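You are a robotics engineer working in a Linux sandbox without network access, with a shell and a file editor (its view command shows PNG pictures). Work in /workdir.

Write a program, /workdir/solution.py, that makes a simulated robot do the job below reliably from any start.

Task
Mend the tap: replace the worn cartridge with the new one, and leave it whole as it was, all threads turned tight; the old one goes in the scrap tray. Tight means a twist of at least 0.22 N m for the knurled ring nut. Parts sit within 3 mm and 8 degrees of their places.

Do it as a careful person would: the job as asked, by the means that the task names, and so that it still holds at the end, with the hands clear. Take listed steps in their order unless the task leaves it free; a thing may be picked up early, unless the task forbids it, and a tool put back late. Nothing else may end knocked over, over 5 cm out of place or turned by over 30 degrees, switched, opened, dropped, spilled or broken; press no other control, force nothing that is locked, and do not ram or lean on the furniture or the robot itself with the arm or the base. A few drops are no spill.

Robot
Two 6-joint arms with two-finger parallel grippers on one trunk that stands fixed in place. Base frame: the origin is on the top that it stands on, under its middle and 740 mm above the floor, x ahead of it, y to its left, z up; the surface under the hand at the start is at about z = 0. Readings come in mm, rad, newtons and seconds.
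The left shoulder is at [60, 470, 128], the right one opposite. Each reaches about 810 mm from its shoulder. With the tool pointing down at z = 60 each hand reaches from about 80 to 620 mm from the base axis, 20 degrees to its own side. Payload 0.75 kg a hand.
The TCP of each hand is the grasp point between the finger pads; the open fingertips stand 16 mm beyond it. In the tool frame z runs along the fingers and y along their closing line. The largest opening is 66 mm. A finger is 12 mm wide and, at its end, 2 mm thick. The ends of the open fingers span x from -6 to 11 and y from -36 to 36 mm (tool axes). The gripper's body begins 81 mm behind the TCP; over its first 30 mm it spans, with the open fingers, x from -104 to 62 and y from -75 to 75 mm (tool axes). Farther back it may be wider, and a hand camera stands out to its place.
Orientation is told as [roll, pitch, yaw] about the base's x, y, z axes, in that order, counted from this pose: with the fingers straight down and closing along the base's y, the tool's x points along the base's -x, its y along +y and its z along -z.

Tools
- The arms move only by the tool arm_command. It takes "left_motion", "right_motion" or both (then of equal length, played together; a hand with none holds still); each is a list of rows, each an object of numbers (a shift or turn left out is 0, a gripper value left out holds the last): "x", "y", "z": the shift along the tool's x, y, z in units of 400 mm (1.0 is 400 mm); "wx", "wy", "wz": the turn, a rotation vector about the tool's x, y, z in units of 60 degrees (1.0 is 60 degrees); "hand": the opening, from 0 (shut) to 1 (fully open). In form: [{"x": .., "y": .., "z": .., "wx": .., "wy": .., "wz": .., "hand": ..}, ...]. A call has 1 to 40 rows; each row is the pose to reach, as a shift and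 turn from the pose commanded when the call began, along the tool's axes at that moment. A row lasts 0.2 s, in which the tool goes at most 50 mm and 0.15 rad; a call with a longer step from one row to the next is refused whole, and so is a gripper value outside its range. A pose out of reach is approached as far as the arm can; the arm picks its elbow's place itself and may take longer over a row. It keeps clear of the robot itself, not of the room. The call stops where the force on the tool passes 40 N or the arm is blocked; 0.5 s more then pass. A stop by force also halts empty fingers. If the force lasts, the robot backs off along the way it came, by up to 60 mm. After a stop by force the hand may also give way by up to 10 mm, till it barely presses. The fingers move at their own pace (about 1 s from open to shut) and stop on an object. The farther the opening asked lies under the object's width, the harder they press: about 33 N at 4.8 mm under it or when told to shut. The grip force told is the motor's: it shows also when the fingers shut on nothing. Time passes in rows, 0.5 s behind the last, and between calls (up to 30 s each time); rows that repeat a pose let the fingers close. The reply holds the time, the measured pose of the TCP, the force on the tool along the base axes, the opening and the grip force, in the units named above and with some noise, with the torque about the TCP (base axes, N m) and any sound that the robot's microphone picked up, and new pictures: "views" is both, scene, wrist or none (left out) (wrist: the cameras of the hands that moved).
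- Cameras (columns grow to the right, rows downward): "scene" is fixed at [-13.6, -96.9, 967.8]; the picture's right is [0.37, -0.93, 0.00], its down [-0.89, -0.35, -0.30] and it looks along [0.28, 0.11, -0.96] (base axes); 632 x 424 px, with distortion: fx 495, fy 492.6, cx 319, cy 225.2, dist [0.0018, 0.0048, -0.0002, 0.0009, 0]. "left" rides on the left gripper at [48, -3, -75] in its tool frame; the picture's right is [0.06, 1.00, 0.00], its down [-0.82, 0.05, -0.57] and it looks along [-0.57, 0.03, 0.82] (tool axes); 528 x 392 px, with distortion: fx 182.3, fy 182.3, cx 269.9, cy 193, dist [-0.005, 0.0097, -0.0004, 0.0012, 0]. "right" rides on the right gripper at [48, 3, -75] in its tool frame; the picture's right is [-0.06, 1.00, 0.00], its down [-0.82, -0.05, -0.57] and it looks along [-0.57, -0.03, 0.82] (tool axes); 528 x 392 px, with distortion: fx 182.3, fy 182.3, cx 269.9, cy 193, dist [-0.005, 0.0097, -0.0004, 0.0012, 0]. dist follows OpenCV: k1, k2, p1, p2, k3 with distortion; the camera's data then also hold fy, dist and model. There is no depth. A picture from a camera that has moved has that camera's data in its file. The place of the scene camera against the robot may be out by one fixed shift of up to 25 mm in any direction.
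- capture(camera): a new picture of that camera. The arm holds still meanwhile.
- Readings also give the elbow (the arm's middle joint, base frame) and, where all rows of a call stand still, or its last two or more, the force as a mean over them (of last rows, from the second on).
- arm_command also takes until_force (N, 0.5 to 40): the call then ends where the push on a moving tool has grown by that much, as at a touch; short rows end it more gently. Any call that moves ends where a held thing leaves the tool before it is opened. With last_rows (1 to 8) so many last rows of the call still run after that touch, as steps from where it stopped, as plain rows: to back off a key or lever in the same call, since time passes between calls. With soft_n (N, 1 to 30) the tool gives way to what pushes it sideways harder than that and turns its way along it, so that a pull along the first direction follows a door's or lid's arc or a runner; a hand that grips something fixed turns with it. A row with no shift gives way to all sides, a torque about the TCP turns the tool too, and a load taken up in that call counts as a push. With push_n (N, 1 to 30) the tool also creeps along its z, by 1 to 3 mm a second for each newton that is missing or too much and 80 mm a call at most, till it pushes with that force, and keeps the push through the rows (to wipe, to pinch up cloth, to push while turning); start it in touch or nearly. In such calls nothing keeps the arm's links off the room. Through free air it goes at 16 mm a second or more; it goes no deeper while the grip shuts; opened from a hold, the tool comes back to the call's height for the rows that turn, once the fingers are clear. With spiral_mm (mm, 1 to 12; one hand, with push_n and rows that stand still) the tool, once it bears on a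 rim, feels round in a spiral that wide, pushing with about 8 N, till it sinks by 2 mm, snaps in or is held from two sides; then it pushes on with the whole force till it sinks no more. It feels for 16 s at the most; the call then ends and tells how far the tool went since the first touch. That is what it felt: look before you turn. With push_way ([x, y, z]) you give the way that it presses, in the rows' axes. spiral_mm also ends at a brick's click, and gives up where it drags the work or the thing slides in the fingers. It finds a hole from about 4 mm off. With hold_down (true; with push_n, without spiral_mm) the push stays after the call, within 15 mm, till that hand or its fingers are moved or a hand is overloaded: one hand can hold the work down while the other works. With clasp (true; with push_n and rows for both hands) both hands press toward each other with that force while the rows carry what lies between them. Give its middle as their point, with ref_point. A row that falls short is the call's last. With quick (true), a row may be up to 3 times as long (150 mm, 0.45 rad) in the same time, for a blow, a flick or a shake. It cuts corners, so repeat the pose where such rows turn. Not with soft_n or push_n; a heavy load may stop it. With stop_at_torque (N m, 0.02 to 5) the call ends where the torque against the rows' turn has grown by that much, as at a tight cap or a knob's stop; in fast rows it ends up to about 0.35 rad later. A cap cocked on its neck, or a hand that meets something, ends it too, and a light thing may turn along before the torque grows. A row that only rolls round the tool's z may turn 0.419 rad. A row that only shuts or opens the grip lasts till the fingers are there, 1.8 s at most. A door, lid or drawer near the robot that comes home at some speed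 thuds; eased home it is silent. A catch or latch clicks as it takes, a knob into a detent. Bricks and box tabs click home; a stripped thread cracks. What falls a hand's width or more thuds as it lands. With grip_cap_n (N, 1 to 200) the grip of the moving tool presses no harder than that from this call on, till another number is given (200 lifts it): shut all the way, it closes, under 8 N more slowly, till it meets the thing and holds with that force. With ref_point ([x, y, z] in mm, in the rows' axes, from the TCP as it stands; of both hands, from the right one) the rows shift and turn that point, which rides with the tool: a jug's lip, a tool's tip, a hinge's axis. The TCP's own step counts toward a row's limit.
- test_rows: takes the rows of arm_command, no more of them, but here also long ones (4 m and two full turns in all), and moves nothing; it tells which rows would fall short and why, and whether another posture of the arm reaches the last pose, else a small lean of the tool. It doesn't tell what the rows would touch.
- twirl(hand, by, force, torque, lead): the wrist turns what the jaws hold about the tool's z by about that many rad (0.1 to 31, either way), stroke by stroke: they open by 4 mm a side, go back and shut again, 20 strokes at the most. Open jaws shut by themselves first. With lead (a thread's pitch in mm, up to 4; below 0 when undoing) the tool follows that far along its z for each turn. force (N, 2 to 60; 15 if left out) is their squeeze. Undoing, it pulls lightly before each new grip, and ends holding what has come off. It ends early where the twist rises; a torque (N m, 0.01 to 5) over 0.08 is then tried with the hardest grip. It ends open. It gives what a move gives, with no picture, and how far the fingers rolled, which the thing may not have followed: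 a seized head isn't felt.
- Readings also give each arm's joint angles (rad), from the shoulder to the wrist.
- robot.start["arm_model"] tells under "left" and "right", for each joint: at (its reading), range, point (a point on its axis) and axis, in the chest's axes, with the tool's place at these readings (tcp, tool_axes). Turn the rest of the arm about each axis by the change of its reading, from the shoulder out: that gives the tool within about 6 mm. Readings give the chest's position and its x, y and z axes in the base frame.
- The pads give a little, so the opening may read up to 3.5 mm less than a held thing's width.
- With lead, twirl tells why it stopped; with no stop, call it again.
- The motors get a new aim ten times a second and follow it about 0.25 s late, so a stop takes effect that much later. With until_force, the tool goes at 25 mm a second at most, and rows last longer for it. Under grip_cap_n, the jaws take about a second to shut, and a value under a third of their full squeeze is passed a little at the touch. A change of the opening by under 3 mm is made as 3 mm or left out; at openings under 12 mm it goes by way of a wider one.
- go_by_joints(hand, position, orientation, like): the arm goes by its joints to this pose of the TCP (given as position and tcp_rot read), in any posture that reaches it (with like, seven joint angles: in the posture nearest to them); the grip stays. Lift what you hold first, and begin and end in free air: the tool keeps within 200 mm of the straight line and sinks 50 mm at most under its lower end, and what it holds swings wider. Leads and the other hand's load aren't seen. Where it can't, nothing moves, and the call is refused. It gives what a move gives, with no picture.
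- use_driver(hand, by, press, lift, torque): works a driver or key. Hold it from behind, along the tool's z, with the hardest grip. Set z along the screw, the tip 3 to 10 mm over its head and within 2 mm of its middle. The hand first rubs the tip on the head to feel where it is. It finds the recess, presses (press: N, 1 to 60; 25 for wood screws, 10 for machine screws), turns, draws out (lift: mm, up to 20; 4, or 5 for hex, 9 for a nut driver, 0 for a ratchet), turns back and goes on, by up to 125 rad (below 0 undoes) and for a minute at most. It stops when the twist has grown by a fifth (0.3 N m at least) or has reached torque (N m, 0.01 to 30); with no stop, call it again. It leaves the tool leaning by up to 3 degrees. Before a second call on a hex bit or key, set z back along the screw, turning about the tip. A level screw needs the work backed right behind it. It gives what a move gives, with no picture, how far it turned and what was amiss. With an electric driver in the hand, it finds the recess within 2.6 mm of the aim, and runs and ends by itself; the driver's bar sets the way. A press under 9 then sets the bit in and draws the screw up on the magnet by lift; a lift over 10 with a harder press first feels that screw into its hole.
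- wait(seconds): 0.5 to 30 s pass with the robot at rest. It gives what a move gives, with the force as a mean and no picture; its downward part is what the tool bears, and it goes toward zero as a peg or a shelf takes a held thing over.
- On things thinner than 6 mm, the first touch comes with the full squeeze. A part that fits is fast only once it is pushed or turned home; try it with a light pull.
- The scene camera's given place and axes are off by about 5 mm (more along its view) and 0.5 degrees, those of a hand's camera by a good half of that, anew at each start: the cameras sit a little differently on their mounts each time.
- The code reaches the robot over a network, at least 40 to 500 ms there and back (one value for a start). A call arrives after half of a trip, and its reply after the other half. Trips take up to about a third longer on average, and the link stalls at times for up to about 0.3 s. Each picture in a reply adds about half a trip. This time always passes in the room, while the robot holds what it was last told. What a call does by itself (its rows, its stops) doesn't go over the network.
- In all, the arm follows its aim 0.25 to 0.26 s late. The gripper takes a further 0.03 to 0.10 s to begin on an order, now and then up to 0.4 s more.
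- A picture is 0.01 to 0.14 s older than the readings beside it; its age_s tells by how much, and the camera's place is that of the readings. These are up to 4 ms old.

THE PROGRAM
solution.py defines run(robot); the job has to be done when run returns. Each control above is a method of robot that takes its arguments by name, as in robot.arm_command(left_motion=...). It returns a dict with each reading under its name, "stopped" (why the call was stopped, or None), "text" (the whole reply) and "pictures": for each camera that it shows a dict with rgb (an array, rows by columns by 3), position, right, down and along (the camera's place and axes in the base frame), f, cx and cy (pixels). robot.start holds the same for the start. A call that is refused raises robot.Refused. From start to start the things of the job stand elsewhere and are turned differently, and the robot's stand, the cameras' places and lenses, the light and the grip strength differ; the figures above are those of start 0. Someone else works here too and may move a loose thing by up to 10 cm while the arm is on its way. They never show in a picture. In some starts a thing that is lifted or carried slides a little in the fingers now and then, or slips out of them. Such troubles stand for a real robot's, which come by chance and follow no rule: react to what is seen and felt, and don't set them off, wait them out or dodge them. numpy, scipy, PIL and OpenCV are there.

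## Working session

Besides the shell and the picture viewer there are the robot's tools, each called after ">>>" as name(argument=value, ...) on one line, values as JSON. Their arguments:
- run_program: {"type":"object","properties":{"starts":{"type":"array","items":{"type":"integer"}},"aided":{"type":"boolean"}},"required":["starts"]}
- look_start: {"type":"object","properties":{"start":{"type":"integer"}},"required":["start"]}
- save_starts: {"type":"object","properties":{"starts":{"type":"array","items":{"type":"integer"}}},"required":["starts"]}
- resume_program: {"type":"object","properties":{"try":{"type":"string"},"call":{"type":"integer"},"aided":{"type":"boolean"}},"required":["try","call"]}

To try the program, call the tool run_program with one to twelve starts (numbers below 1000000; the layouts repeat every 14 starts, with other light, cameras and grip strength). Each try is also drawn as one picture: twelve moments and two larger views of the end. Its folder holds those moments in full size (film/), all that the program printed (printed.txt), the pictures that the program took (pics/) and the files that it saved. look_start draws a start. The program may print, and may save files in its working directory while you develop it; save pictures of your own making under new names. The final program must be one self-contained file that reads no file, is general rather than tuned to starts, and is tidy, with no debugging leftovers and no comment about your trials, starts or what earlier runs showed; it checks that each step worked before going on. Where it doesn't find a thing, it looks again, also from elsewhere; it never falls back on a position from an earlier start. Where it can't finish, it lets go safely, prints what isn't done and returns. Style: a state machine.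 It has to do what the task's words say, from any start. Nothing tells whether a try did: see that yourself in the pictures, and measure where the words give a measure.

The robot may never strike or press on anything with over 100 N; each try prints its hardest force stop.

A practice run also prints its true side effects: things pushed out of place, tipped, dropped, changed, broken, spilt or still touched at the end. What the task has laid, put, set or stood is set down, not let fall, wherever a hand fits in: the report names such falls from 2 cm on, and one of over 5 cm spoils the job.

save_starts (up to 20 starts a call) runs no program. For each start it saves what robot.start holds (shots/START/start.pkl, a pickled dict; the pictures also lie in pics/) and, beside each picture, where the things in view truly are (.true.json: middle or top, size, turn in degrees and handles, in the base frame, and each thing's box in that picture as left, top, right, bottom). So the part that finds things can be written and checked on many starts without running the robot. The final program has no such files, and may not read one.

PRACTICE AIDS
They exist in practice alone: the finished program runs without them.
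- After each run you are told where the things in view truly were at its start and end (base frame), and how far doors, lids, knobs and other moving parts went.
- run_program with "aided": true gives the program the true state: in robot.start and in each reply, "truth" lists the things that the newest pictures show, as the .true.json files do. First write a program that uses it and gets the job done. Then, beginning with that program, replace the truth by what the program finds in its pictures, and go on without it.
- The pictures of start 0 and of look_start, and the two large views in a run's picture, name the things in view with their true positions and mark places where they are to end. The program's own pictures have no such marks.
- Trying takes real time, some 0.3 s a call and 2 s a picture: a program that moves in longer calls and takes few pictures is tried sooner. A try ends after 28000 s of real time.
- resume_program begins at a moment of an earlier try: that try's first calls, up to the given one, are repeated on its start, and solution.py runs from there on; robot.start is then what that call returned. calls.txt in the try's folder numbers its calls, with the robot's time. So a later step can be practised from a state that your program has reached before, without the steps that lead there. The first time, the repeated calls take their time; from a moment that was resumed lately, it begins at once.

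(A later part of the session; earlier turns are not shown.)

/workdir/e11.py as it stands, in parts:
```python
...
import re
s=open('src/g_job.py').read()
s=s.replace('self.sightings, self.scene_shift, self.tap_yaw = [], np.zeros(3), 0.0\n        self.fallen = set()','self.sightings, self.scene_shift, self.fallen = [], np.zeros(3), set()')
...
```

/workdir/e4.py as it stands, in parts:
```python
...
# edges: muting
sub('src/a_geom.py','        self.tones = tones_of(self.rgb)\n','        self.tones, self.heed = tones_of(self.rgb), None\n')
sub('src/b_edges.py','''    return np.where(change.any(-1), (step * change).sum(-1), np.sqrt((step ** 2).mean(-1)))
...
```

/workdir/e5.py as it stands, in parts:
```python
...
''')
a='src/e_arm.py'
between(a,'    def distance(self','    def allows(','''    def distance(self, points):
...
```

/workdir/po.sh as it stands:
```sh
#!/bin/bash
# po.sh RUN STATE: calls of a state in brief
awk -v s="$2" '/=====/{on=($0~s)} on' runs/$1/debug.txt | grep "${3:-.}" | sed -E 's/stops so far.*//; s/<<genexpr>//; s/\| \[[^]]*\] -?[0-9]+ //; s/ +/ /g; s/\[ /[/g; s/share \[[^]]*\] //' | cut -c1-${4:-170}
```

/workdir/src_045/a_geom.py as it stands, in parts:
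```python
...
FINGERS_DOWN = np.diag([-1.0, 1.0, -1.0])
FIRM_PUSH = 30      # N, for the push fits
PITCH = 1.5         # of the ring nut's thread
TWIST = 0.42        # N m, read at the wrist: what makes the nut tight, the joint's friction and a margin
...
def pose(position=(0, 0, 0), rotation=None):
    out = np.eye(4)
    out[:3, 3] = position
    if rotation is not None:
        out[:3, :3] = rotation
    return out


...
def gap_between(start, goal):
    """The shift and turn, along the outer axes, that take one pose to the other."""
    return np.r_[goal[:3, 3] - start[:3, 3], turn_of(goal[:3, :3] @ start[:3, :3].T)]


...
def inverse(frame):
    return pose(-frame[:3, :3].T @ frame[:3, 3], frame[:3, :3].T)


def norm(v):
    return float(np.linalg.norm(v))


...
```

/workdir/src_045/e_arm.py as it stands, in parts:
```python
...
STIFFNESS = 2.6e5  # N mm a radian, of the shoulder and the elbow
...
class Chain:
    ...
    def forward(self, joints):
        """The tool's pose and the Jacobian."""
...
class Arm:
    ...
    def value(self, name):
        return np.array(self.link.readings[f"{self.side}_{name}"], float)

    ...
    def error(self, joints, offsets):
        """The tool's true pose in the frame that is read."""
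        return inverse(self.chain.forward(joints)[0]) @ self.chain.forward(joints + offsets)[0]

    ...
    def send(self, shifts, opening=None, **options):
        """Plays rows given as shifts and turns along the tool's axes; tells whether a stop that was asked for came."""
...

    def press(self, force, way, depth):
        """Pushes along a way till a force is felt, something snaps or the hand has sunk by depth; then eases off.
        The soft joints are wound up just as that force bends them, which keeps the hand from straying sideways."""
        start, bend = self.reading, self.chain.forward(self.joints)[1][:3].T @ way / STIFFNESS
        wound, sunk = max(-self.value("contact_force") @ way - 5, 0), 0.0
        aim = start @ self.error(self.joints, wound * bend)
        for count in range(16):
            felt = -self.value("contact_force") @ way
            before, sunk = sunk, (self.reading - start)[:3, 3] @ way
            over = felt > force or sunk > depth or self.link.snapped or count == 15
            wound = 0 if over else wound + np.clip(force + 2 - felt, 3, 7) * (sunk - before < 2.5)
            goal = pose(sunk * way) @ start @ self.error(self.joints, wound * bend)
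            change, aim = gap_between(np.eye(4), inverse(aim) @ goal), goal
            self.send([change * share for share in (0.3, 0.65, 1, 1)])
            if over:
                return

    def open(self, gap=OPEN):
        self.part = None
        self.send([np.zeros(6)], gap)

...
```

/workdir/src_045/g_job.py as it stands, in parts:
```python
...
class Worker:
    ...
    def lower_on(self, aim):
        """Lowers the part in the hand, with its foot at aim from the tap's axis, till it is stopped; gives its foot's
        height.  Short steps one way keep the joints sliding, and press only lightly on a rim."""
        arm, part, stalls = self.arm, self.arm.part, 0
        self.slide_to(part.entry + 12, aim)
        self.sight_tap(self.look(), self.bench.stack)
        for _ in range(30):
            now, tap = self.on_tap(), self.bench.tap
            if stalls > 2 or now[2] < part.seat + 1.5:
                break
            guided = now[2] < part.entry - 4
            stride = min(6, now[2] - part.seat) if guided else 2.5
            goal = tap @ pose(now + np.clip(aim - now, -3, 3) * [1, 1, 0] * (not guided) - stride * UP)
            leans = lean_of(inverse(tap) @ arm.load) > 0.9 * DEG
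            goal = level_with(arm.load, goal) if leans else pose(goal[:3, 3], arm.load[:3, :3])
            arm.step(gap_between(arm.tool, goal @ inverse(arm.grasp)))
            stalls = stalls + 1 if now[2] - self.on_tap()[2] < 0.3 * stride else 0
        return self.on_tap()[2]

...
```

```bash
cd /workdir && for r in 047_start135 047_start133 047_start123 047_start141 047_start139 047_start140; do echo "#### $r"; ./po.sh $r "lift_off (worn|lever|shroud)" "slide_to" 150 | sed -E 's/step<slide_to<lift_off//; s/Tz -?[0-9.]+ //; s/part@tap//'; done; grep -h -B1 "limit" runs/04[56]_*/printed.txt | cut -c1-150
```

```text
#### 047_start135
29 63.7  l 5 [-2. 0.9 -16.2] 0  [-0.7 -0.1 132.2] [0.5 0.3] F [-1.6 0.8 -6.5] gap 41.1 heard: pop
30 64.8  l 3 [-0.3 -0.7 -11. ] 0  [-0.7 0.3 142. ] [0.1 0.1] F [0.6 -1.8 -3.9] gap 41.1 
31 66.0  l 3 [-0.1 -0.3 -9. ] 0  [-0.4 0.4 151. ] [-0.1 0. ] F [0.5 -1.2 -7.3] gap 41.1 
46 89.7  l 6 [-2.7 1.7 -23.2] 0  [0.5 -1. 84.1] [0.3 0.3] F [-0.4 -1.3 -5.5] gap 55.8 heard: pop
47 90.8  l 3 [0.7 1.4 -10.3] 0  [-0.8 -1.4 94.4] [-0.1 0.1] F [0.3 -0.7 -5.9] gap 55.8 
48 92.2  l 4 [-0.8 1.6 -12.3] 0  [1. 0.4 106.7] [-0.2 -0.1] F [-0.3 0.3 -5.3] gap 55.8 
49 93.6  l 4 [-0.2 -0.4 -12.3] 0  [0.9 0.5 118.7] [-0.3 -0. ] F [0. -2.1 -5. ] gap 55.8 
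50 94.9  l 4 [-0.4 -0.6 -12.1] 0  [1.1 -0. 131. ] [-0.4 -0.3] F [1. -1.2 -4.5] gap 55.8 
51 96.1  l 3 [0.8 0.9 -11.8] 0  [0.2 -1. 143.9] [-0.5 -0.2] F [-0.1 -0.6 -5.5] gap 55.8 
52 96.9  l 1 [-0.5 1.4 -2. ] 0  [0.7 -0.7 155.1] [-0.4 -0.1] F [-3.2 7.8 -4.4] gap 55.8 
127 258.4  l 6 [-2.9 1.4 -23.5] 0  [-0.6 0.2 82.7] [0.5 0.3] F [0.3 2.4 -11.7] gap 33.7 
128 259.5  l 3 [-0.1 -0.1 -10.7] 0  [-0.5 0.2 86.7] [0.9 0.1] F [1.8 -1.4 -10.9] gap 33.7 
129 260.7  l 3 [0.1 0.4 -11. ] 0  [2.4 -0.3 106.1] [-1.1 -0.3] F [0.9 -1.3 -5.9] gap 33.7 
#### 047_start133
32 81.5  r 6 [0.8 1.4 -23. ] 0  [0.7 -0.4 130.1] [-0.4 0.1] F [3.5 4. -3.8] gap 40.9 heard: pop
33 82.8  r 3 [0.1 0.9 -9.9] 0  [-0.9 -1.3 139.9] [-0.1 0.1] F [1.7 1.5 -5.3] gap 40.9 
34 84.1  r 3 [-1.1 1.9 -10.9] 0  [-1.3 -1. 149.9] [0. 0.1] F [-0.3 0.9 -5.4] gap 40.9 
50 111.9  r 6 [2.5 1.9 -23.3] 0  [0.2 0.7 84.1] [-0.5 0.1] F [0.7 1.2 -4.9] gap 55.7 heard: pop
51 113.2  r 3 [0.4 -1. -10.9] 0  [-0.4 -0.3 95.3] [0.2 0.1] F [0.1 0.3 -6. ] gap 55.7 
52 114.5  r 3 [-0.6 1.1 -11.2] 0  [0. -0.3 105.5] [0.3 0. ] F [0.2 1.2 -6.5] gap 55.7 
53 115.8  r 3 [-0.1 0.7 -11.9] 0  [-1. -0. 116.4] [0.2 0. ] F [0.6 0.2 -5.7] gap 55.7 
54 117.2  r 3 [-0.5 0.5 -10.9] 0  [-0.7 -1.9 128.2] [-0.2 -0. ] F [-0.4 -0.4 -5.8] gap 55.7 
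55 118.7  r 4 [-0.5 1.9 -12.2] 0  [-1.5 -1.6 143.4] [0.5 -0.3] F [1.1 4.2 -1.4] gap 55.7 
56 119.6  r 1 [-0.3 2.3 -2.8] 0  [0.1 0.8 152.6] [0.3 0. ] F [-3.4 -6.9 -5.7] gap 55.7 
118 240.5  r 6 [2.9 -0.4 -23.1] 0  [0.9 0.2 78.4] [-0.5 0.3] F [1. 0.1 -19. ] gap 33.3 
119 241.8  r 3 [0.4 -0.2 -10. ] 0  [1.3 0.3 81.4] [-0.9 -0.1] F [2. 5.8 -25.3] gap 33.3 
120 243.2  r 3 [-0.5 1.7 -9.9] 0  [1.9 0.5 85.4] [-1.1 0.3] F [3. 7.9 -23.4] gap 33.3 
121 244.5  r 3 [1.3 -2.2 -10.9] 0  [2.1 0.4 89.4] [-1.3 0.3] F [5.5 14.6 -19.9] gap 33.3 
122 245.8  r 3 [1.9 0.1 -11.6] 0  [-3.2 -1.7 127.5] [3.2 -1.1] F [0.2 -0.3 -5.2] gap 33.3 
#### 047_start123
33 82.5  r 4 [2.6 1.4 -14.1] 0  [1.6 0.1 127.5] [-0.6 0.2] F [-1. -2.3 -21.6] gap 41.0 
34 83.8  r 3 [2.3 -0.9 -10. ] 0  [1.1 0.2 140.2] [-0.3 0.3] F [-0.1 -1.5 -7.6] gap 40.7 heard: pop
35 85.3  r 4 [2.4 0.1 -12.6] 0  [-2.7 1.6 155.8] [0.7 -0.2] F [1. 0.9 -5.3] gap 40.7 
51 111.8  r 7 [4.1 2. -23.8] 0  [0.3 1.2 85.9] [-0.5 -0.2] F [0.5 0.6 -4.5] gap 55.5 heard: pop
52 113.0  r 3 [0.9 -0.7 -11.5] 0  [-0.8 1.2 98.3] [-0.2 -0.1] F [0.9 1.9 -4.9] gap 55.5 
53 114.5  r 4 [2.2 -0.6 -13.9] 0  [-1.4 0.2 110. ] [0.4 -0.1] F [0.1 0.9 -5.3] gap 55.5 
54 115.9  r 3 [-0.5 0.4 -11.7] 0  [-1.2 -0.1 124.1] [0.6 -0.1] F [0.6 -0.7 -4.2] gap 55.5 
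55 117.4  r 4 [0.3 0.3 -12.1] 0  [-0.7 -0.2 134.9] [0.3 -0.1] F [0.2 2. -4.6] gap 55.5 
56 118.9  r 4 [-0.2 0.2 -13.2] 0  [-0.4 -0.1 149.5] [0.4 -0.1] F [-0.4 0.8 -5.1] gap 55.5 
116 239.2  r 6 [3.6 1.1 -23.4] 0  [1.3 -0. 86.6] [-1. 0.4] F [-2.6 -4.4 -9.9] gap 33.4 
117 240.8  r 4 [3.4 -0.2 -13.5] 0  [-0.7 1.7 97.9] [0.2 -0.3] F [1.7 2.1 -4.3] gap 33.4 
118 242.1  r 3 [1.2 -1.4 -11.3] 0  [-1.6 1.6 111.2] [0.7 -0.2] F [1.5 2.3 -5.2] gap 33.4 
#### 047_start141
29 65.2  l 6 [-3.3 -1.1 -21.8] 0  [1. 0.1 134.9] [0.6 0.2] F [0.9 -0.7 -5.4] gap 41.1 heard: pop
30 66.6  l 4 [-1.3 0.3 -14.1] 0  [2.9 1.1 150.6] [-1.2 -0.4] F [1.2 -2.6 -5.7] gap 41.1 
46 92.0  l 6 [-4.5 -2.1 -22. ] 0  [1.5 0.4 89.8] [0. 0.2] F [0.1 -1.3 -5.4] gap 55.9 heard: pop
47 93.4  l 4 [-0.5 -0. -12.7] 0  [1. -0.1 102.1] [-0.3 0.2] F [0.6 -1.6 -4.9] gap 55.9 
48 94.7  l 4 [-0.4 -0.4 -12.2] 0  [0.4 0.5 114.8] [-0.3 -0.2] F [0.7 -1.8 -6. ] gap 55.9 
49 96.1  l 4 [-0.9 -1.6 -12.6] 0  [1.8 -1.1 127.9] [-0.4 -0. ] F [0. -2.3 -5.2] gap 55.9 
50 97.5  l 4 [0.6 2.6 -13.2] 0  [0.6 1.7 139.6] [-0.4 -0.2] F [1.6 -1.9 -4.9] gap 55.9 
51 98.8  l 4 [-1.2 -3.9 -11.6] 0  [0.2 0.4 152.4] [-0.3 -0.1] F [0.6 -1.9 -5.2] gap 55.9 
111 207.5  l 6 [-4. -2.2 -20.6] 0  [-0.9 0.5 83.4] [0.6 0.1] F [0.8 -1.1 -12.9] gap 33.7 
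112 208.6  l 3 [-1. -1.6 -10. ] 0  [-0.8 0.3 85.9] [0.8 0. ] F [3.2 -7.6 -18.7] gap 33.7 
113 209.8  l 3 [-0.3 0. -10.1] 0  [1.3 -0.3 108.1] [-1.6 -0.3] F [1. -3.5 -3.3] gap 33.7 
#### 047_start139
32 81.6  r 6 [1.9 -0.8 -23.3] 0  [0.7 0.5 126.2] [-0.7 0.2] F [-0.5 -2.8 -21.4] gap 40.8 
33 82.9  r 3 [0.7 -0.9 -10. ] 0  [0.6 0.4 138.1] [-0.4 0. ] F [1.4 -0.6 -7. ] gap 40.8 heard: pop
34 84.4  r 4 [1.5 0. -12.8] 0  [-3.3 -3. 153.8] [0.6 0.1] F [-0.1 1.9 -5.8] gap 40.8 
50 112.1  r 7 [3.3 1.1 -23.8] 0  [0.5 1.1 85.2] [-0.4 -0.1] F [-0.1 1.1 -4.8] gap 55.1 heard: pop
51 113.4  r 3 [0.7 -1.3 -10.2] 0  [-0.4 -0.6 95.6] [0.1 -0.3] F [-0.3 1.9 -5.7] gap 55.1 
52 114.7  r 3 [-0.7 1.4 -11. ] 0  [-1.1 -0.9 106. ] [0.2 -0.2] F [-0.2 1.4 -4.8] gap 55.1 
53 116.0  r 3 [-1.2 1. -10.4] 0  [0.2 -0.1 118.6] [0.1 0.3] F [-0.2 1.1 -4.6] gap 55.1 
54 117.6  r 4 [0.9 -1.2 -12.7] 0  [-0.4 -0.7 130.1] [0.1 0.2] F [0.7 1.3 -6.1] gap 55.1 
55 118.9  r 3 [-0.4 0.7 -11.5] 0  [-0.2 -0.5 140.8] [0.2 0.2] F [0.4 1.6 -5.4] gap 55.1 
56 120.3  r 3 [-0.2 0.5 -10.7] 0  [-0.3 0.9 153.3] [-0. -0.1] F [0.3 0.6 -5.1] gap 55.1 
126 248.5  r 6 [1.9 2. -23.6] 0  [1.4 0.3 83.7] [-0.7 0.2] F [-0.2 -3. -15.7] gap 33.5 
127 249.9  r 3 [0.7 -1.3 -10. ] 0  [1.8 0. 86.3] [-1. 0.3] F [3.7 5.8 -15.5] gap 33.5 
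128 251.2  r 3 [1. -0.1 -10. ] 0  [-1.2 0.5 106.4] [1.1 -0.1] F [-0.1 1. -5. ] gap 33.5 
#### 047_start140
31 66.8  l 5 [0.1 -0.7 -19.8] 0  [0.1 0.4 132.6] [0.2 0.1] F [2.3 -6.1 -2.1] gap 41.2 heard: pop
32 68.0  l 3 [-0.6 -1.9 -10.6] 0  [0.3 0.6 141.4] [-0. -0.] F [0.6 -1.4 -6.1] gap 41.2 
33 69.2  l 3 [0.2 -1.1 -9.6] 0  [-0.4 0.3 149.8] [0.1 0.1] F [1.1 -1.3 -5.2] gap 41.2 
49 95.2  l 6 [-2.9 1.2 -22.2] 0  [-0.8 -0.7 84.2] [0.6 0.2] F [0.6 -1.4 -5.2] gap 55.7 heard: pop
50 96.3  l 3 [0.3 1. -10.1] 0  [-0.9 -1. 94.1] [0.2 0.1] F [0.7 -1. -5. ] gap 55.7 
51 97.6  l 3 [-0.2 0.5 -10.4] 0  [-0.3 -0.6 105.4] [-0. -0.1] F [0.4 -3.6 -3.7] gap 55.7 
52 98.8  l 3 [-0.1 0.2 -11.6] 0  [0.1 0.3 116.1] [-0.2 -0. ] F [0.1 -1. -4.7] gap 55.7 
53 100.0  l 3 [-0.4 -1.4 -11. ] 0  [-0.6 0. 126.7] [-0.1 -0. ] F [1. -1.8 -4.6] gap 55.7 
54 101.2  l 3 [-0.7 -0.5 -11.5] 0  [0.4 0.5 138.6] [-0.1 -0. ] F [-0.6 -1.5 -6. ] gap 55.7 
55 102.6  l 4 [-0.2 -0.7 -12.1] 0  [0. -0.1 150.6] [-0.2 -0.1] F [0.8 -0.4 -4.4] gap 55.7 
115 216.0  l 6 [-2.2 0.7 -23.3] 0  [-0.9 0.4 80.8] [0.8 0.3] F [0.1 2.9 -18.8] gap 33.6 
116 217.2  l 3 [-0.5 -1.1 -10.1] 0  [-1. 0.5 83.1] [1. 0.] F [1.6 -2.7 -20.6] gap 33.6 
117 218.4  l 3 [0.1 0.3 -10. ] 0  [-1.1 0.5 86.8] [1.2 0.2] F [3.1 -6.5 -21.6] gap 33.6 
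118 219.6  l 3 [-0.5 -0.5 -11.9] 0  [-0.9 0.5 88.9] [1.1 0.4] F [8.4 -16.2 -18.1] gap 33.6 
119 220.8  l 3 [-0.3 -1.8 -10.8] 0  [-0.4 -0. 91.3] [1.1 0.4] F [12.2 -29.9 -18.7] gap 33.6 
120 222.0  l 3 [1.8 -0.9 -9.6] 0  [1.3 -1.3 140.7] [-4.6 -1.6] F [1.6 -3.1 -3.8] gap 33.6 
   283 s  put_on new cartridge
Setback: the right arm stopped in row 4 (right hand): the force on the tool passed its limit at 42 N (the readings are from after the stop); the comma
--
   271 s  lift_off worn cartridge
Setback: the right arm stopped in row 2 (right hand): the force on the tool passed its limit at 40 N (the readings are from after the stop); the comma
--
   312 s  push_home new cartridge
Setback: the left arm stopped in row 4 (left hand): the force on the tool passed its limit at 42 N (the readings are from after the stop); the command
```

```bash
cd /workdir && python3 - <<'E'
s=open('src/e_arm.py').read()
old=s[s.index('    def press(self'):s.index('    def open(self')]
new='''    def press(self, force, way, depth):
        """Pushes along a way till a force moves the hand no farther, something snaps or the hand has gone by depth;
        then eases off.  The soft joints are wound up just as that force bends them, which keeps the hand from
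        straying sideways."""
        start, bend = self.reading, self.chain.forward(self.joints)[1][:3].T @ way / STIFFNESS
        wound, gone = max(-self.value("contact_force") @ way - 5, 0), 0.0
        aim = start @ self.error(self.joints, wound * bend)
        for count in range(24):
            lacking = min(force + self.value("contact_force") @ way, MOST_FORCE - norm(self.value("contact_force")))
            before, gone = gone, (self.reading - start)[:3, 3] @ way
            over = lacking < 0 and gone - before < 1.5 or gone > depth or self.link.snapped or count == 23
            wound = 0 if over else wound + np.clip(lacking + 2, 3, 7) * (gone - before < 2.5 and lacking > 0)
            goal = pose(gone * way) @ start @ self.error(self.joints, wound * bend)
            change, aim = gap_between(np.eye(4), inverse(aim) @ goal), goal
            self.send([change * share for share in (0.3, 0.65, 1, 1)])
            if over:
                return

'''
s=s.replace(old,new)
open('src/e_arm.py','w').write(s)
s=open('src/a_geom.py').read()
old='FIRM_PUSH = 30      # N, for the push fits\n'
assert old in s
s=s.replace(old,old+'MOST_FORCE = 34.5   # N, in any direction\n')
open('src/a_geom.py','w').write(s)
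s=open('src/g_job.py').read()
old='''            if stalls > 2 or now[2] < part.seat + 1.5:
                break
            guided = now[2] < part.entry - 4
'''
new='''            guided = now[2] < part.entry - 4
            if stalls > 2 or now[2] < part.seat + 1.5 or guided and arm.value("contact_force")[2] > 8:
                break
'''
assert old in s;s=s.replace(old,new)
old='''        """Lowers the part in the hand, with its foot at aim from the tap's axis, till it is stopped; gives its foot's
        height.  Short steps one way keep the joints sliding, and press only lightly on a rim."""'''
new='''        """Lowers the part in the hand, with its foot at aim from the tap's axis, till it meets resistance; gives its
        foot's height.  Short steps one way keep the joints sliding, and press only lightly on a rim."""'''
assert old in s;s=s.replace(old,new)
open('src/g_job.py','w').write(s)
E
sed -n 1,30p src/a_geom.py; for r in 047_start135 047_start121 047_start107; do echo "## $r"; ./st.sh $r | cut -c1-900; done; awk '/===== +306 s/,/===== +378 s/' runs/047_start135/debug.txt | sed -E "s/share \[[^]]*\]//; s/ +/ /g; s/stops so far.*//" | cut -c1-190
```

```text
"""Replace the cartridge of a mixer tap with a two-armed robot.

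The hand cameras do the measuring: edges of known shapes (the fingers, the tap's foot plate, the round
parts) are fitted to the pictures, which tells how far the arm's readings are from the truth and where
things are.  A state machine takes the tap apart, swaps the cartridge and builds the tap up again, and
checks every step by sight and by feel.  Lengths are in mm, angles in rad, poses are 4 x 4 matrices.
"""
import copy
from collections import Counter
from contextlib import suppress
from itertools import chain, islice

import cv2
import numpy as np
from scipy import ndimage
from scipy.optimize import least_squares
from scipy.spatial.transform import Rotation

DEG = np.pi / 180
UP = np.array([0.0, 0.0, 1.0])
FINGERS_DOWN = np.diag([-1.0, 1.0, -1.0])
FIRM_PUSH = 30      # N, for the push fits
MOST_FORCE = 34.5   # N, in any direction
PITCH = 1.5         # of the ring nut's thread
TWIST = 0.42        # N m, read at the wrist: what makes the nut tight, the joint's friction and a margin
LEAST_TWIST = 0.34  # N m, enough where the fingers slide before that


# ---------------------------------------------------------------- geometry

## 047_start135
0 survey ;43 take_stock ;55 take_off lever;62 lift_off lever;66 park lever;80 take_off shroud;88 lift_off shroud;97 park shroud;111 unscrew nut;172 lift_off nut;177 park nut;192 take_off worn;Setback: the fingers did not close on the worn;205 doubt worn;205 recover worn;208 take_off worn;257 lift_off worn;261 park worn;274 fetch worn;290 scrap worn;305 check_tray worn;306 fetch new;342 park new;Setback: the left arm stopped in row 2 (left hand): the force on the tool passed its limit at 48 N (the readings are from after the stop); the commanded pose is now the measured one;344 recover new;346 park new;Setback: the left arm fell short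 of its goal;364 recover new;367 fetch new;378 put_on new;402 check_seat new;it sits 3.5 mm over its seat;423 push_home new;Setback: the left arm stopped in row 3 (left hand): the held thing left the tool; the commanded pose is now the measured one;449 recove

## 047_start121
0 survey ;42 take_stock ;54 take_off lever;61 lift_off lever;65 park lever;80 take_off shroud;88 lift_off shroud;98 park shroud;112 unscrew nut;178 lift_off nut;184 park nut;198 take_off worn;211 lift_off worn;215 park worn;Setback: the worn slipped in the fingers;217 recover worn;220 take_off worn;240 missing worn;Setback: the worn is not where it was;240 recover worn;266 search worn;292 fetch worn;338 scrap worn;338 park worn;353 search worn;371 fetch worn;412 scrap worn;430 check_tray worn;430 fetch new;454 park new;466 fetch new;485 put_on new;508 check_seat new;it sits 0.8 mm over its seat;510 fetch nut;522 put_on nut;558 tighten nut;the nut took a twist of 0.46 N m;655 fetch shroud;665 put_on shroud;693 check_seat shroud;it sits -0.4 mm over its seat and has snapped in;695 fetch lever;705 put_on lever;729 check_seat lever;it sits 0.2 mm over its seat;731 push_home lever;746 check_s

## 047_start107
0 survey ;49 take_stock ;63 take_off lever;71 lift_off lever;76 park lever;94 take_off shroud;105 lift_off shroud;116 park shroud;133 unscrew nut;204 lift_off nut;213 park nut;229 take_off worn;244 lift_off worn;249 park worn;270 search worn;299 fetch worn;339 scrap worn;358 check_tray worn;359 fetch new;407 park new;Setback: there is no room for the new;407 recover new;440 park new;460 fetch new;472 put_on new;506 check_seat new;it sits 0.5 mm over its seat;508 fetch nut;522 put_on nut;Setback: the nut slipped in the fingers;526 recover nut;530 tighten nut;555 missing nut;Setback: the nut is not where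 it was;555 recover nut;569 search nut;593 fetch nut;626 put_on nut;634 park nut;651 fetch nut;663 put_on nut;706 tighten nut;the nut took a twist of 0.43 N m;819 fetch shroud;832 put_on shroud;871 check_seat shroud;it sits -0.0 mm over its seat and has snapped in;874 fetch lever;886 put_on

===== 306 s choose worn cartridge
===== 306 s fetch new cartridge
157 320.0 go<travel<stand_aside<use<fetch r 17 [ 19.3 43.7 -196. ] 70 | [ 220.9 -327.3 298.4] 90 F [-3. -2.2 -5.2] Tz -0.01 gap 66.0 
158 324.5 go<travel<fetch l 18 [-233.6 15.6 189.1] -80 | [233.2 104.3 117.9] -10 F [-3.3 7.8 -2.2] Tz -0.06 gap 65.6 
159 328.5 go<travel<fetch l 17 [ -11.5 -158.2 58.5] -54 | [216.7 -57.8 63.6] 46 F [ 0.5 -1.6 2.7] Tz -0.14 gap 65.6 
160 329.2 look<look<fetch l 1 [0. 0. 0.] 0 | [216.9 -57.8 63. ] 46 F [ 1.6 -1.8 3. ] Tz -0.09 gap 65.6 
 find_again ['new cartridge'] [199. -79.6 4. ] axis [ -0. -0. 100.] 1v yaw -0.0 108 rise 0 score 0.87 ('TRUE', [194.0, -82.0, 31.0], 0)
161 333.1 go<travel<fetch l 10 [ 26.3 -2.5 -16.5] 1 | [207.8 -69.5 87.6] 45 F [ 0.6 -2.5 4.5] Tz 0.01 gap 65.6 
162 333.8 look<look<fetch l 1 [0. 0. 0.] 0 | [207.8 -69.5 87.2] 45 F [ 0.5 -2. 3.5] Tz -0.03 gap 65.6 
 find_again ['new cartridge'] [198.2 -80.1 1. ] axis [ -0. -1. 100.] 1v yaw 0.1 145 rise 0 score 0.83 ('TRUE', [194.0, -82.0, 31.0], 0)
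163 335.5 go<take_hold<fetch l 3 [-8.8 -2. -5.1] 0 | [214.5 -63.8 73.8] 45 F [ 5.4 -15.9 -0.4] Tz -0.08 gap 65.6 
164 336.4 step<settle<take_hold<fetch l 2 [ 6.8 -1. -8.2] 0 | [212.4 -65.1 78.9] 45 F [ 0.3 -1.9 -5.1] Tz 0.08 gap 65.6 
165 337.8 go<take_hold<fetch l 4 [-4. 5.4 65.4] 0 | [201.4 -76.9 37.6] 45 F [ 0.7 -2.9 3.9] Tz -0.09 gap 65.6 
166 338.8 step<settle<take_hold<fetch l 2 [-3.9 0.5 13.9] 0 | [201.7 -77.2 23.9] 45 F [ 1.1 -2.9 3.9] Tz -0.09 gap 65.6 
167 340.1 close_on<take_hold<fetch l 1 [0. 0. 0.] 0 | [198. -78. 23.] 45 F [-1.9 1. 3.1] Tz 0.06 gap 33.3 
168 341.3 go<fetch l 3 [ 0.7 -4.8 -35.1] 0 | [197.7 -74. 23.3] 44 F [ 4.1 -23.6 -19.7] Tz -0.07 gap 33.7 
169 342.1 look<look<fetch l 1 [0. 0. 0.] 0 | [197.7 -73.9 23.3] 44 F [ 4.5 -25.9 -21.1] Tz -0.2 gap 33.7 
 find_held ['new cartridge'] [-4.7 0.1 21.5] axis [ 30. -0. -95.] 1v yaw -134.1 107 rise 0 score 0.72 ('TRUE', [192.0, -78.0, 31.0], 1)
===== 342 s deliver new cartridge
===== 342 s park new cartridge
170 343.6 go<travel<park l 18 [ 31. 15.1 -71.5] 55 | [197.8 -73.7 23.4] 44 F [ 1.3 -4.9 -2. ] Tz 0.03 gap 33.7 stopped in row 2 (left hand): the force on the tool passed its limit at 48 N (t
===== Setback: the left arm stopped in row 2 (left hand): the force on the tool passed its limit at 48 N (the readings are from after the stop); the commanded pose is now the measured one
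===== 344 s recover new cartridge
171 344.8 go<recover l 3 [ 7.7 -2.6 -26.9] 0 | [197.4 -73.5 24.3] 42 F [ 0.2 -4.4 -30.4] Tz -0.52 gap 33.7 
172 345.6 look<look<recover l 1 [0. 0. 0.] 0 | [193.6 -74.3 36.5] 43 F [-0.2 -0.9 -6.7] Tz 0.06 gap 33.3 
 find_held ['new cartridge'] [-3.1 0.3 23. ] axis [ 23. -1. -97.] 1v yaw -135.8 100 rise 0 score 0.85 ('TRUE', [188.0, -78.0, 44.0], 3)
===== 346 s deliver new cartridge
===== 346 s park new cartridge
173 350.4 go<travel<park l 18 [ 23.9 22.1 -60.8] 53 | [180.2 -61.3 117.9] -10 F [-4.3 16.3 -4.5] Tz 0.02 gap 33.3 
174 354.1 go<travel<park l 16 [ 38. -13.4 63.5] 65 | [134.5 -67.4 56.5] -76 F [-1.7 17.2 -3.4] Tz 0.0 gap 33.3 
175 354.9 look<look<park l 1 [0. 0. 0.] 0 | [134.4 -67.4 56.5] -76 F [-1.9 16.3 -2.2] Tz 0.01 gap 33.3 
 find_held ['new cartridge'] [-3.4 0.1 23.5] axis [ 23. -0. -97.] 1v yaw -135.1 102 rise 0 score 0.77 ('TRUE', [129.0, -66.0, 63.0], 1)
176 357.1 go<travel<set_down<park l 6 [-2.2 -4.3 22.7] 0 | [129.8 -66.4 36.8] -76 F [ 0.1 -0.1 1. ] Tz -0.03 gap 33.3 
177 358.1 step<settle<set_down<park l 1 [-3.8 2.2 -0.1] 0 | [130.2 -69.1 34.9] -76 F [-3.1 19. -2.4] Tz -0.01 gap 33.3 
178 359.5 step<shift<set_down<park l 6 [-4.2 -0.2 15.4] 0 {'until_force': 5} | [131.4 -69.8 28. ] -76 F [-0.4 -0.5 -2. ] Tz -0.02 gap 33.3 stopped in row 5 (left hand): FORCE; the commanded 
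179 360.4 step<shift<set_down<park l 8 [-2.8 0. 21.2] 0 {'until_force': 5} | [131.5 -68.7 26.5] -76 F [-2.5 13.7 -1.8] Tz 0.01 gap 33.3 stopped in row 2 (left hand): FORCE; the commanded pos
180 361.4 step<shift<set_down<park l 7 [-2.5 0. 19.7] 0 {'until_force': 5} | [131.5 -68.5 25.1] -76 F [ 2.1 -10.4 -0.6] Tz 0.01 gap 33.3 stopped in row 2 (left hand): FORCE; the commanded po
181 363.2 open<let_go<set_down<park l 1 [0. 0. 0.] 0 | [131.5 -68.5 25.1] -76 F [-1. 3.6 -0.7] Tz 0.0 gap 51.3 
182 364.4 go<let_go<set_down<park l 5 [ -1.3 3.5 -62.6] 0 | [133.1 -73.2 50.1] -76 F [-1.7 9.1 -0.5] Tz 0.03 gap 51.3 
===== Setback: the left arm fell short of its goal
===== 364 s recover new cartridge
183 365.8 open<recover l 1 [0. 0. 0.] 0 | [133.1 -73.6 51.9] -76 F [-1.4 6.7 0. ] Tz 0.01 gap 66.0 
184 366.7 go<recover l 4 [ -0.3 0.9 -30.2] 0 | [132.9 -71.6 47.7] -76 F [ 0.7 -9.2 -0.8] Tz -0.02 gap 66.0 
===== 367 s choose new cartridge
===== 367 s fetch new cartridge
185 369.9 go<travel<fetch l 12 [ 18.3 -1.6 -58.4] -34 | [131.1 -65.5 101.5] -42 F [-0.3 -1. -5.1] Tz 0.0 gap 66.0 
186 370.6 look<look<fetch l 1 [0. 0. 0.] 0 | [131. -65.5 102.5] -42 F [ 0.7 -1.4 -5.6] Tz -0.03 gap 66.0 
 find_again ['new cartridge'] [130.7 -65.2 2.3] axis [ -1. 0. 100.] 1v yaw -119.7 144 rise 0 score 0.82 ('TRUE', [126.0, -67.0, 31.0], 0)
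187 371.8 go<take_hold<fetch l 2 [ 0.8 2. 32.4] 0 | [131.4 -66.8 91. ] -41 F [ 0.4 -1.5 3.1] Tz -0.02 gap 66.0 
188 372.6 step<settle<take_hold<fetch l 1 [-0.8 1.6 2.6] 0 | [132. -65.8 87.3] -41 F [-0.2 -3.5 2.8] Tz -0.02 gap 66.0 
189 374.0 go<take_hold<fetch l 4 [ 2. -0.7 44.9] 0 | [132. -66.8 43.2] -41 F [-0.5 -2.2 3.7] Tz 0.0 gap 66.0 
190 374.7 step<settle<take_hold<fetch l 1 [0.9 0.1 3.9] 0 | [131.8 -65.6 38.4] -41 F [-0.2 -2.9 3.9] Tz -0.04 gap 66.0 
191 375.9 close_on<take_hold<fetch l 1 [0. 0. 0.] 0 | [131.7 -65.2 37. ] -41 F [-0.1 1.1 3.7] Tz 0.05 gap 33.7 
192 377.1 go<fetch l 3 [ -3. -1.2 -34.1] 0 | [131.1 -63.4 49.9] -41 F [ 0. -2.2 -5.6] Tz -0.04 gap 33.7 
193 377.8 look<look<fetch l 1 [0. 0. 0.] 0 | [131.2 -63.5 50.3] -41 F [-0.8 -2.2 -5.1] Tz -0.01 gap 33.7 
 find_held ['new cartridge'] [-0.5 0.5 36.8] axis [ 1. -1. -100.] 1v yaw -101.4 111 rise 0 score 0.85 ('TRUE', [127.0, -65.0, 45.0], 1)
===== 378 s deliver new cartridge
```

```bash
cd /workdir && cat t31.py | head -20; python3 t31.py 047_start135 160 162 169 172; for r in 047_start121 047_start107; do awk '/fetch new/{c++} c==1' runs/$r/debug.txt | sed -E "s/share \[[^]]*\]//; s/ +/ /g; s/stops so far.*//" | cut -c1-170 | head -42; done
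```

```text
from ld import *
import sys
ims=[]
for a in sys.argv[1:]:
    if '_' in a: run=a;log=runlog(run);first=int([l for l in open(f'runs/{run}/debug.txt') if l[:1].isdigit()][0].split()[0]);continue
    d=list(log[int(a)-first+1][2]['pictures'].values())[0];im=np.uint8(255*(np.float32(d['rgb'])/255)**0.8)[...,::-1]
    im=cv2.resize(im,(528,392));cv2.putText(im,f'{run} {a}',(4,12),0,.4,(255,255,255));ims.append(im)
sheet(ims,3)
===== 430 s fetch new cartridge
193 445.9 go<travel<fetch r 17 [-208. -75.8 -7.9] 73 | [194.4 -85.6 97.7] 49 F [-2.8 -7.1 -2.3] Tz 0.02 gap 65.8 
194 446.6 look<look<fetch r 1 [0. 0. 0.] 0 | [194.2 -84.9 97.8] 49 F [-2. -7.1 -0.8] Tz -0.03 gap 65.8 
 find_again ['new cartridge'] [196.7 -81.4 2.4] axis [ -1. -0. 100.] 1v yaw 2.5 140 rise 0 score 0.88 ('TRUE', [194.0, -82.0, 31.0], 0)
195 447.9 go<take_hold<fetch r 2 [-3.4 -1. 16.4] -2 | [197. -80.4 85. ] 51 F [-0.3 0.9 3.1] Tz 0.05 gap 65.8 
196 449.2 go<take_hold<fetch r 3 [-1.2 0.1 38.5] 0 | [197.9 -81.2 45.6] 51 F [0.3 0.8 4.1] Tz -0.05 gap 65.8 
197 449.9 step<settle<take_hold<fetch r 1 [-0.1 2.6 6.1] 0 | [198.4 -80. 40.4] 51 F [1.1 0.3 3.4] Tz -0.01 gap 65.8 
198 451.5 close_on<take_hold<fetch r 1 [0. 0. 0.] 0 | [198.3 -80. 39.3] 51 F [1.9 3.1 6.1] Tz -0.04 gap 33.4 
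199 452.7 go<fetch r 3 [ -3.6 1.5 -32.8] 0 | [193.5 -78.4 56.4] 51 F [ 0.1 0.7 -7.3] Tz 0.05 gap 33.4 
200 453.5 look<look<fetch r 1 [0. 0. 0.] 0 | [193.3 -78. 57.4] 51 F [-0.9 1.3 -6. ] Tz 0.06 gap 33.4 
 find_held ['new cartridge'] [ 0.9 -0.4 38.8] axis [ 0. 0. -100.] 1v yaw -132.1 113 rise 0 score 0.76 ('TRUE', [189.0, -81.0, 49.0], 1)
===== 454 s deliver new cartridge
===== 454 s park new cartridge
201 457.9 go<travel<park r 17 [ 30.8 56.2 -11.9] 0 | [135.3 -66.1 67.8] 51 F [ 0.2 1.6 -7.1] Tz -0.05 gap 33.4 
202 458.7 look<look<park r 1 [0. 0. 0.] 0 | [135.3 -66. 68.1] 51 F [ 0. 1.5 -5.6] Tz -0.02 gap 33.4 
 find_held ['new cartridge'] [ 0.9 -0.4 38.6] axis [ 0. 0. -100.] 1v yaw -132.1 113 rise 0 score 0.73 ('TRUE', [131.0, -68.0, 60.0], 0)
203 460.7 go<travel<set_down<park r 6 [ 4.3 4.9 25.9] 0 | [129.7 -63.4 53.7] 51 F [-1. -3.2 1.2] Tz 0.07 gap 33.4 
204 461.5 step<settle<set_down<park r 1 [ 1.1 -4.3 8.4] 0 | [129.6 -64.2 46.6] 51 F [0.2 0.7 3. ] Tz 0.01 gap 33.4 
205 463.1 step<shift<set_down<park r 6 [ 0. 0.4 18. ] 0 {'until_force': 5} | [130.1 -64.9 39.1] 51 F [-0.7 -2.4 -1.5] Tz -0.05 gap 33.4 stopped in row 5 (right hand): FOR
206 464.1 open<let_go<set_down<park r 1 [0. 0. 0.] 0 | [130.4 -66.9 39.1] 51 F [ 0. -1.9 -0.9] Tz 0.06 gap 51.4 
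207 465.5 go<let_go<set_down<park r 4 [ -0.8 -0.7 -58.8] 0 | [131.6 -66.8 89.8] 51 F [ 0.4 1.5 -5.5] Tz 0.03 gap 51.4 
208 466.5 open<let_go<set_down<park r 1 [0. 0. 0.] 0 | [132.7 -66.5 91.5] 51 F [ 1.3 5.1 -3.8] Tz 0.01 gap 66.0 
===== 466 s choose new cartridge
===== 359 s fetch new cartridge
155 373.7 go<travel<stand_aside<use<fetch r 18 [-14.3 27.5 -63.1] 97 | [ 220.6 -325.7 159.3] 103 F [ 1. 1.5 -4.1] Tz 0.0 gap 66.0 
156 375.3 go<travel<stand_aside<use<fetch r 4 [ 5.6 0.3 -135.2] 14 | [ 222.9 -329.2 297.7] 90 F [-2.9 -2.7 -5.2] Tz -0.01 gap 66.0 
157 380.1 go<travel<fetch l 18 [-244.4 3.7 188. ] -91 | [225.3 92.4 118.2] 2 F [-3.6 8.9 -1.5] Tz -0.05 gap 65.7 
158 384.6 go<travel<fetch l 18 [ 16.9 -146.6 42.1] -54 | [211.6 -56.2 79.1] 57 F [-0.1 -1. 4. ] Tz -0.1 gap 65.7 
159 385.7 go<travel<fetch l 1 [-4.8 0.4 12.5] 0 | [212. -56.3 65.1] 57 F [ 0.9 -1.8 3.2] Tz -0.09 gap 65.7 
160 386.8 look<look<fetch l 1 [0. 0. 0.] 0 | [212. -56.2 64.7] 57 F [-0.6 -1.4 3.5] Tz -0.12 gap 65.7 
 find_again ['new cartridge'] [197.8 -79.7 3.5] axis [ 0. -0. 100.] 1v yaw -0.0 106 rise 0 score 0.9 ('TRUE', [194.0, -82.0, 31.0], 0)
161 389.9 go<travel<fetch l 10 [ 39.7 -0.9 -28.1] -12 | [196.4 -79. 101.2] 69 F [-2.8 10.7 -1.1] Tz -0.01 gap 65.7 
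162 391.0 look<look<fetch l 1 [0. 0. 0.] 0 | [196.4 -79. 100.9] 69 F [-2.1 9.8 -1.3] Tz -0.01 gap 65.7 
 find_again ['new cartridge'] [197. -81. 0.9] axis [ 0. -1. 100.] 1v yaw 0.1 145 rise 0 score 0.85 ('TRUE', [194.0, -82.0, 31.0], 0)
163 395.3 go<travel<fetch l 11 [-21. -10.5 21.4] 23 | [214.5 -63.6 83.4] 45 F [0.2 0.4 3. ] Tz -0.03 gap 65.7 
164 396.4 look<look<fetch l 1 [0. 0. 0.] 0 | [214.2 -63.7 82.4] 45 F [-0.7 1.2 2.9] Tz -0.02 gap 65.7 
 find_again ['new cartridge'] [197.4 -80.2 4.3] axis [ -0. -0. 100.] 1v yaw 0.1 96 rise 0 score 0.82 ('TRUE', [194.0, -82.0, 31.0], 0)
165 398.6 go<take_hold<fetch l 3 [15.6 -1. -4. ] 0 | [206.2 -72.1 86.8] 45 F [-4.5 14.3 -2.3] Tz 0.03 gap 65.7 
166 400.2 go<take_hold<fetch l 4 [-1.3 3.7 57.7] 0 | [203. -75.7 34.1] 45 F [ 0.6 -0.7 4.1] Tz -0.05 gap 65.7 
167 401.3 step<settle<take_hold<fetch l 1 [2.8 0.9 7.5] 0 | [199.1 -77.2 24.7] 45 F [-1.7 4.2 2.2] Tz -0.08 gap 65.7 
168 402.4 step<settle<take_hold<fetch l 1 [-0.6 -4. -4.6] 0 | [199.4 -78.7 26.2] 45 F [-3.8 13.7 -0.7] Tz 0.03 gap 65.7 
169 404.4 close_on<take_hold<fetch l 1 [0. 0. 0.] 0 | [199.5 -78.8 26.2] 45 F [-2.8 8.1 0.9] Tz 0.03 gap 33.3 
170 405.8 go<fetch l 3 [ 1.2 -2.1 -30.3] 0 | [194.9 -77.3 37. ] 45 F [-1.8 -2.2 -6.2] Tz 0.04 gap 33.3 
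171 406.9 look<look<fetch l 1 [0. 0. 0.] 0 | [195. -77.6 37.6] 45 F [-0.8 -3.5 -6.3] Tz 0.0 gap 33.3 
 find_held ['new cartridge'] [-1.5 0.2 25.4] axis [ 15. 0. -99.] 1v yaw -133.2 102 rise 0 score 0.8 ('TRUE', [189.0, -81.0, 42.0], 1)
===== 407 s deliver new cartridge
===== 407 s park new cartridge
===== Setback: there is no room for the new cartridge
===== 407 s recover new cartridge
172 438.4 go<recover l 3 [ 2.1 0. -19.7] 0 | [194.6 -77. 56.5] 45 F [-0.2 -2. -5.9] Tz 0.03 gap 33.3 
173 439.6 look<look<recover l 1 [0. 0. 0.] 0 | [194.5 -77. 57.3] 45 F [-0.5 -2.3 -5.5] Tz 0.03 gap 33.3 
 find_held ['new cartridge'] [-1.3 0.1 25.5] axis [ 14. 0. -99.] 1v yaw -132.9 102 rise 0 score 0.76 ('TRUE', [189.0, -80.0, 62.0], 1)
===== 440 s deliver new cartridge
===== 440 s park new cartridge
174 444.9 go<travel<park l 18 [28.3 43.9 31.3] 59 | [149.8 -68.9 47.4] -14 F [-2.2 13.4 -2.1] Tz 0.03 gap 33.3 
175 446.8 go<travel<park l 5 [ 15.6 -2.7 -24.1] 15 | [136.5 -66.2 58.3] -30 F [-0.9 1. -4.7] Tz 0.01 gap 33.3 
176 447.8 look<look<park l 1 [0. 0. 0.] 0 | [136.4 -66.3 58.8] -29 F [-0.8 1.3 -4.5] Tz 0.03 gap 33.3 
 find_held ['new cartridge'] [-1.4 0.2 25.7] axis [ 14. 0. -99.] 1v yaw -133.8 101 rise 0 score 0.84 ('TRUE', [131.0, -66.0, 64.0], 0)
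177 450.3 go<travel<set_down<park l 6 [ 3.8 -0.7 31.7] 0 | [131.4 -66.6 42.8] -30 F [ 0.9 -6.7 2.4] Tz -0.03 gap 33.3 
178 451.5 step<settle<set_down<park l 2 [-2.9 2.3 12. ] 0 | [132.3 -66.1 33.6] -29 F [ 0.7 -1.6 2.6] Tz -0.01 gap 33.3 
179 453.4 step<shift<set_down<park l 7 [-1.9 0.1 17.9] 0 {'until_force': 5} | [132.7 -65.9 29.3] -29 F [-0.7 10.5 0.1] Tz 0.01 gap 33.3 stopped in row 5 (left hand): FORC
180 454.9 step<shift<set_down<park l 7 [-0.9 1.5 20.6] 0 {'until_force': 5} | [132.9 -64.8 27.4] -29 F [-0.9 8.5 -0.9] Tz -0.01 gap 33.3 stopped in row 3 (left hand): FOR
181 456.6 open<let_go<set_down<park l 1 [0. 0. 0.] 0 | [132.4 -64.9 27.5] -29 F [ 0. -2.3 -0.6] Tz 0.0 gap 51.5 
182 458.4 go<let_go<set_down<park l 5 [ -3.3 1.7 -66.6] -1 | [141.5 -70.9 97.9] -30 F [-3.8 17.6 -2.5] Tz 0.03 gap 51.5 
183 460.5 open<let_go<set_down<park l 1 [0. 0. 0.] 0 | [141.1 -71. 98.1] -30 F [-0.6 5.7 -1.7] Tz 0.01 gap 66.0 
```

View /workdir/v/a.png

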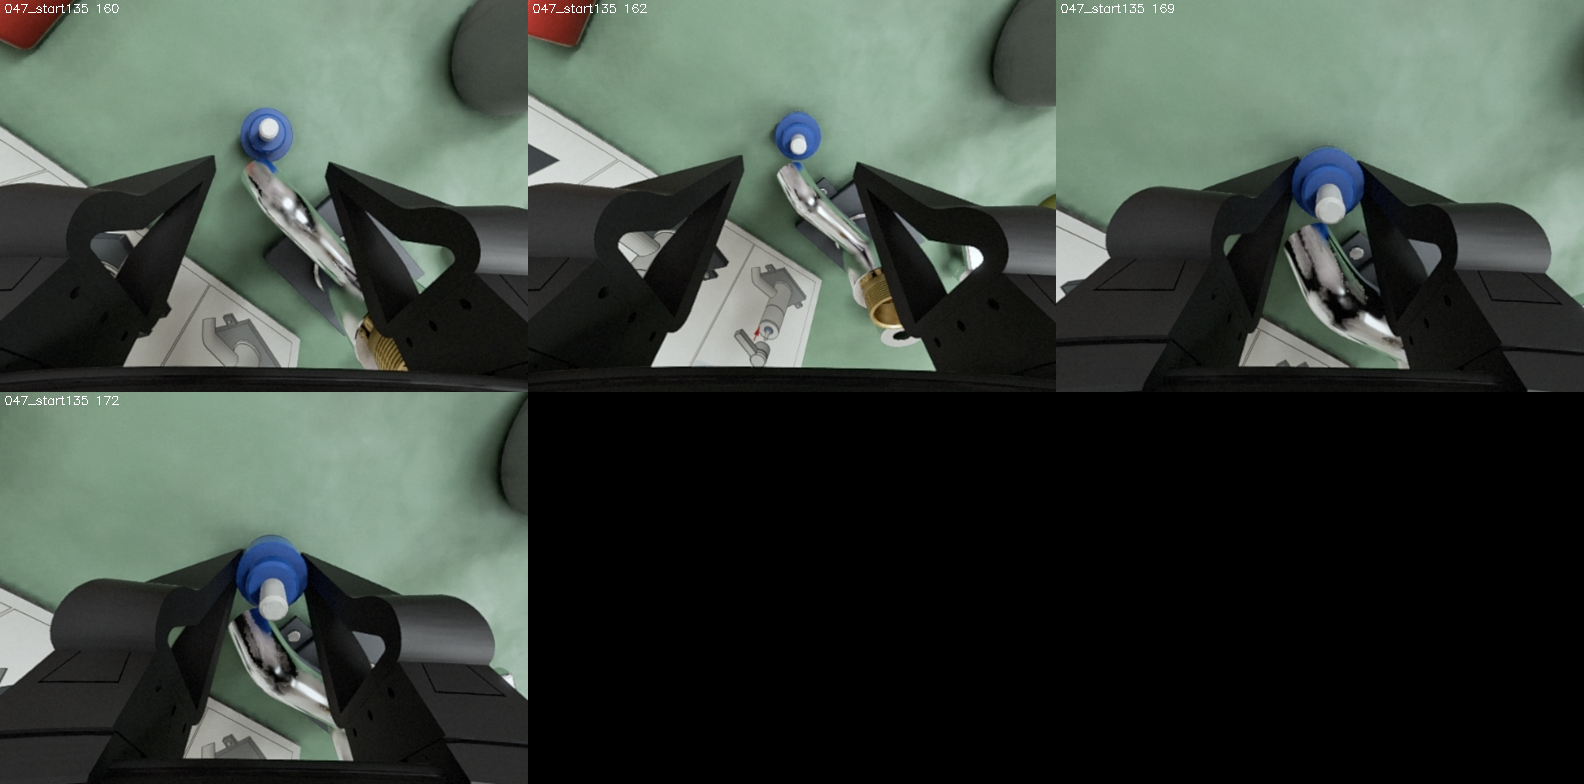

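```bash
cd /workdir && ls runs/047_start138 runs/046_start138; sed -n 30,110p src/a_geom.py; cat ev.sh
```

```text
runs/046_start138:
calls.txt
film
film.png
pics
printed.txt
solution.py

runs/047_start138:
calls.txt
debug.txt
film
film.png
log.pkl
pics
printed.txt
solution.py

def turn(vector):
    return cv2.Rodrigues(np.asarray(vector, float))[0]


def turn_of(matrix):
    return Rotation.from_matrix(matrix).as_rotvec()


def pose(position=(0, 0, 0), rotation=None):
    out = np.eye(4)
    out[:3, 3] = position
    if rotation is not None:
        out[:3, :3] = rotation
    return out


def nudge(x):
    """The pose made of a shift x[:3] and a rotation vector x[3:]."""
    return pose(x[:3], turn(x[3:]))


def gap_between(start, goal):
    """The shift and turn, along the outer axes, that take one pose to the other."""
    return np.r_[goal[:3, 3] - start[:3, 3], turn_of(goal[:3, :3] @ start[:3, :3].T)]


def apart(one, other):
    """How far two poses are from each other, a turn of one degree counting as one mm."""
    return norm(gap_between(one, other) / np.repeat([1, DEG], 3))


def moved(start, x):
    """The pose after a shift and a turn about its own origin, along the outer axes."""
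    return pose(start[:3, 3] + x[:3], turn(x[3:]) @ start[:3, :3])


def carry(frame, points):
    return np.asarray(points, float) @ frame[:3, :3].T + frame[:3, 3]


def inverse(frame):
    return pose(-frame[:3, :3].T @ frame[:3, 3], frame[:3, :3].T)


def norm(v):
    return float(np.linalg.norm(v))


def wrap(angle):
    return (angle + np.pi) % (2 * np.pi) - np.pi


def heading(v):
    return float(np.arctan2(v[1], v[0]))


def along(angle):
    return np.array([np.cos(angle), np.sin(angle), 0.0])


def upright(position, yaw=0.0):
    return pose(position, turn(yaw * UP))


def level_with(frame, onto):
    """A pose at the origin of onto and with its z, turned as little as can be from that of frame."""
    return pose(onto[:3, 3], turn(np.cross(frame[:3, 2], onto[:3, 2])) @ frame[:3, :3])


def hand_down(position, yaw):
    """A tool pose with the fingers straight down and the camera looking towards yaw."""
    return pose(position, turn(yaw * UP) @ FINGERS_DOWN)


def yaw_of_hand(tool):
    return heading(-tool[:3, 0])


def lean_of(frame):
    return float(np.arccos(np.clip(abs(frame[2, 2]), 0, 1)))
#!/bin/bash
# ev.sh RUN PATTERN [n] [width]: lines of debug.txt from the first match on
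n=$(grep -n "$2" runs/$1/debug.txt | head -1 | cut -d: -f1); sed -n "$n,+${3:-20}p" runs/$1/debug.txt | sed -E 's/ +/ /g; s/<[a-z_<]*<([a-z_]+) /<\1 /; s/rise 0 //; s/score 0.0//' | cut -c1-${4:-210}
```

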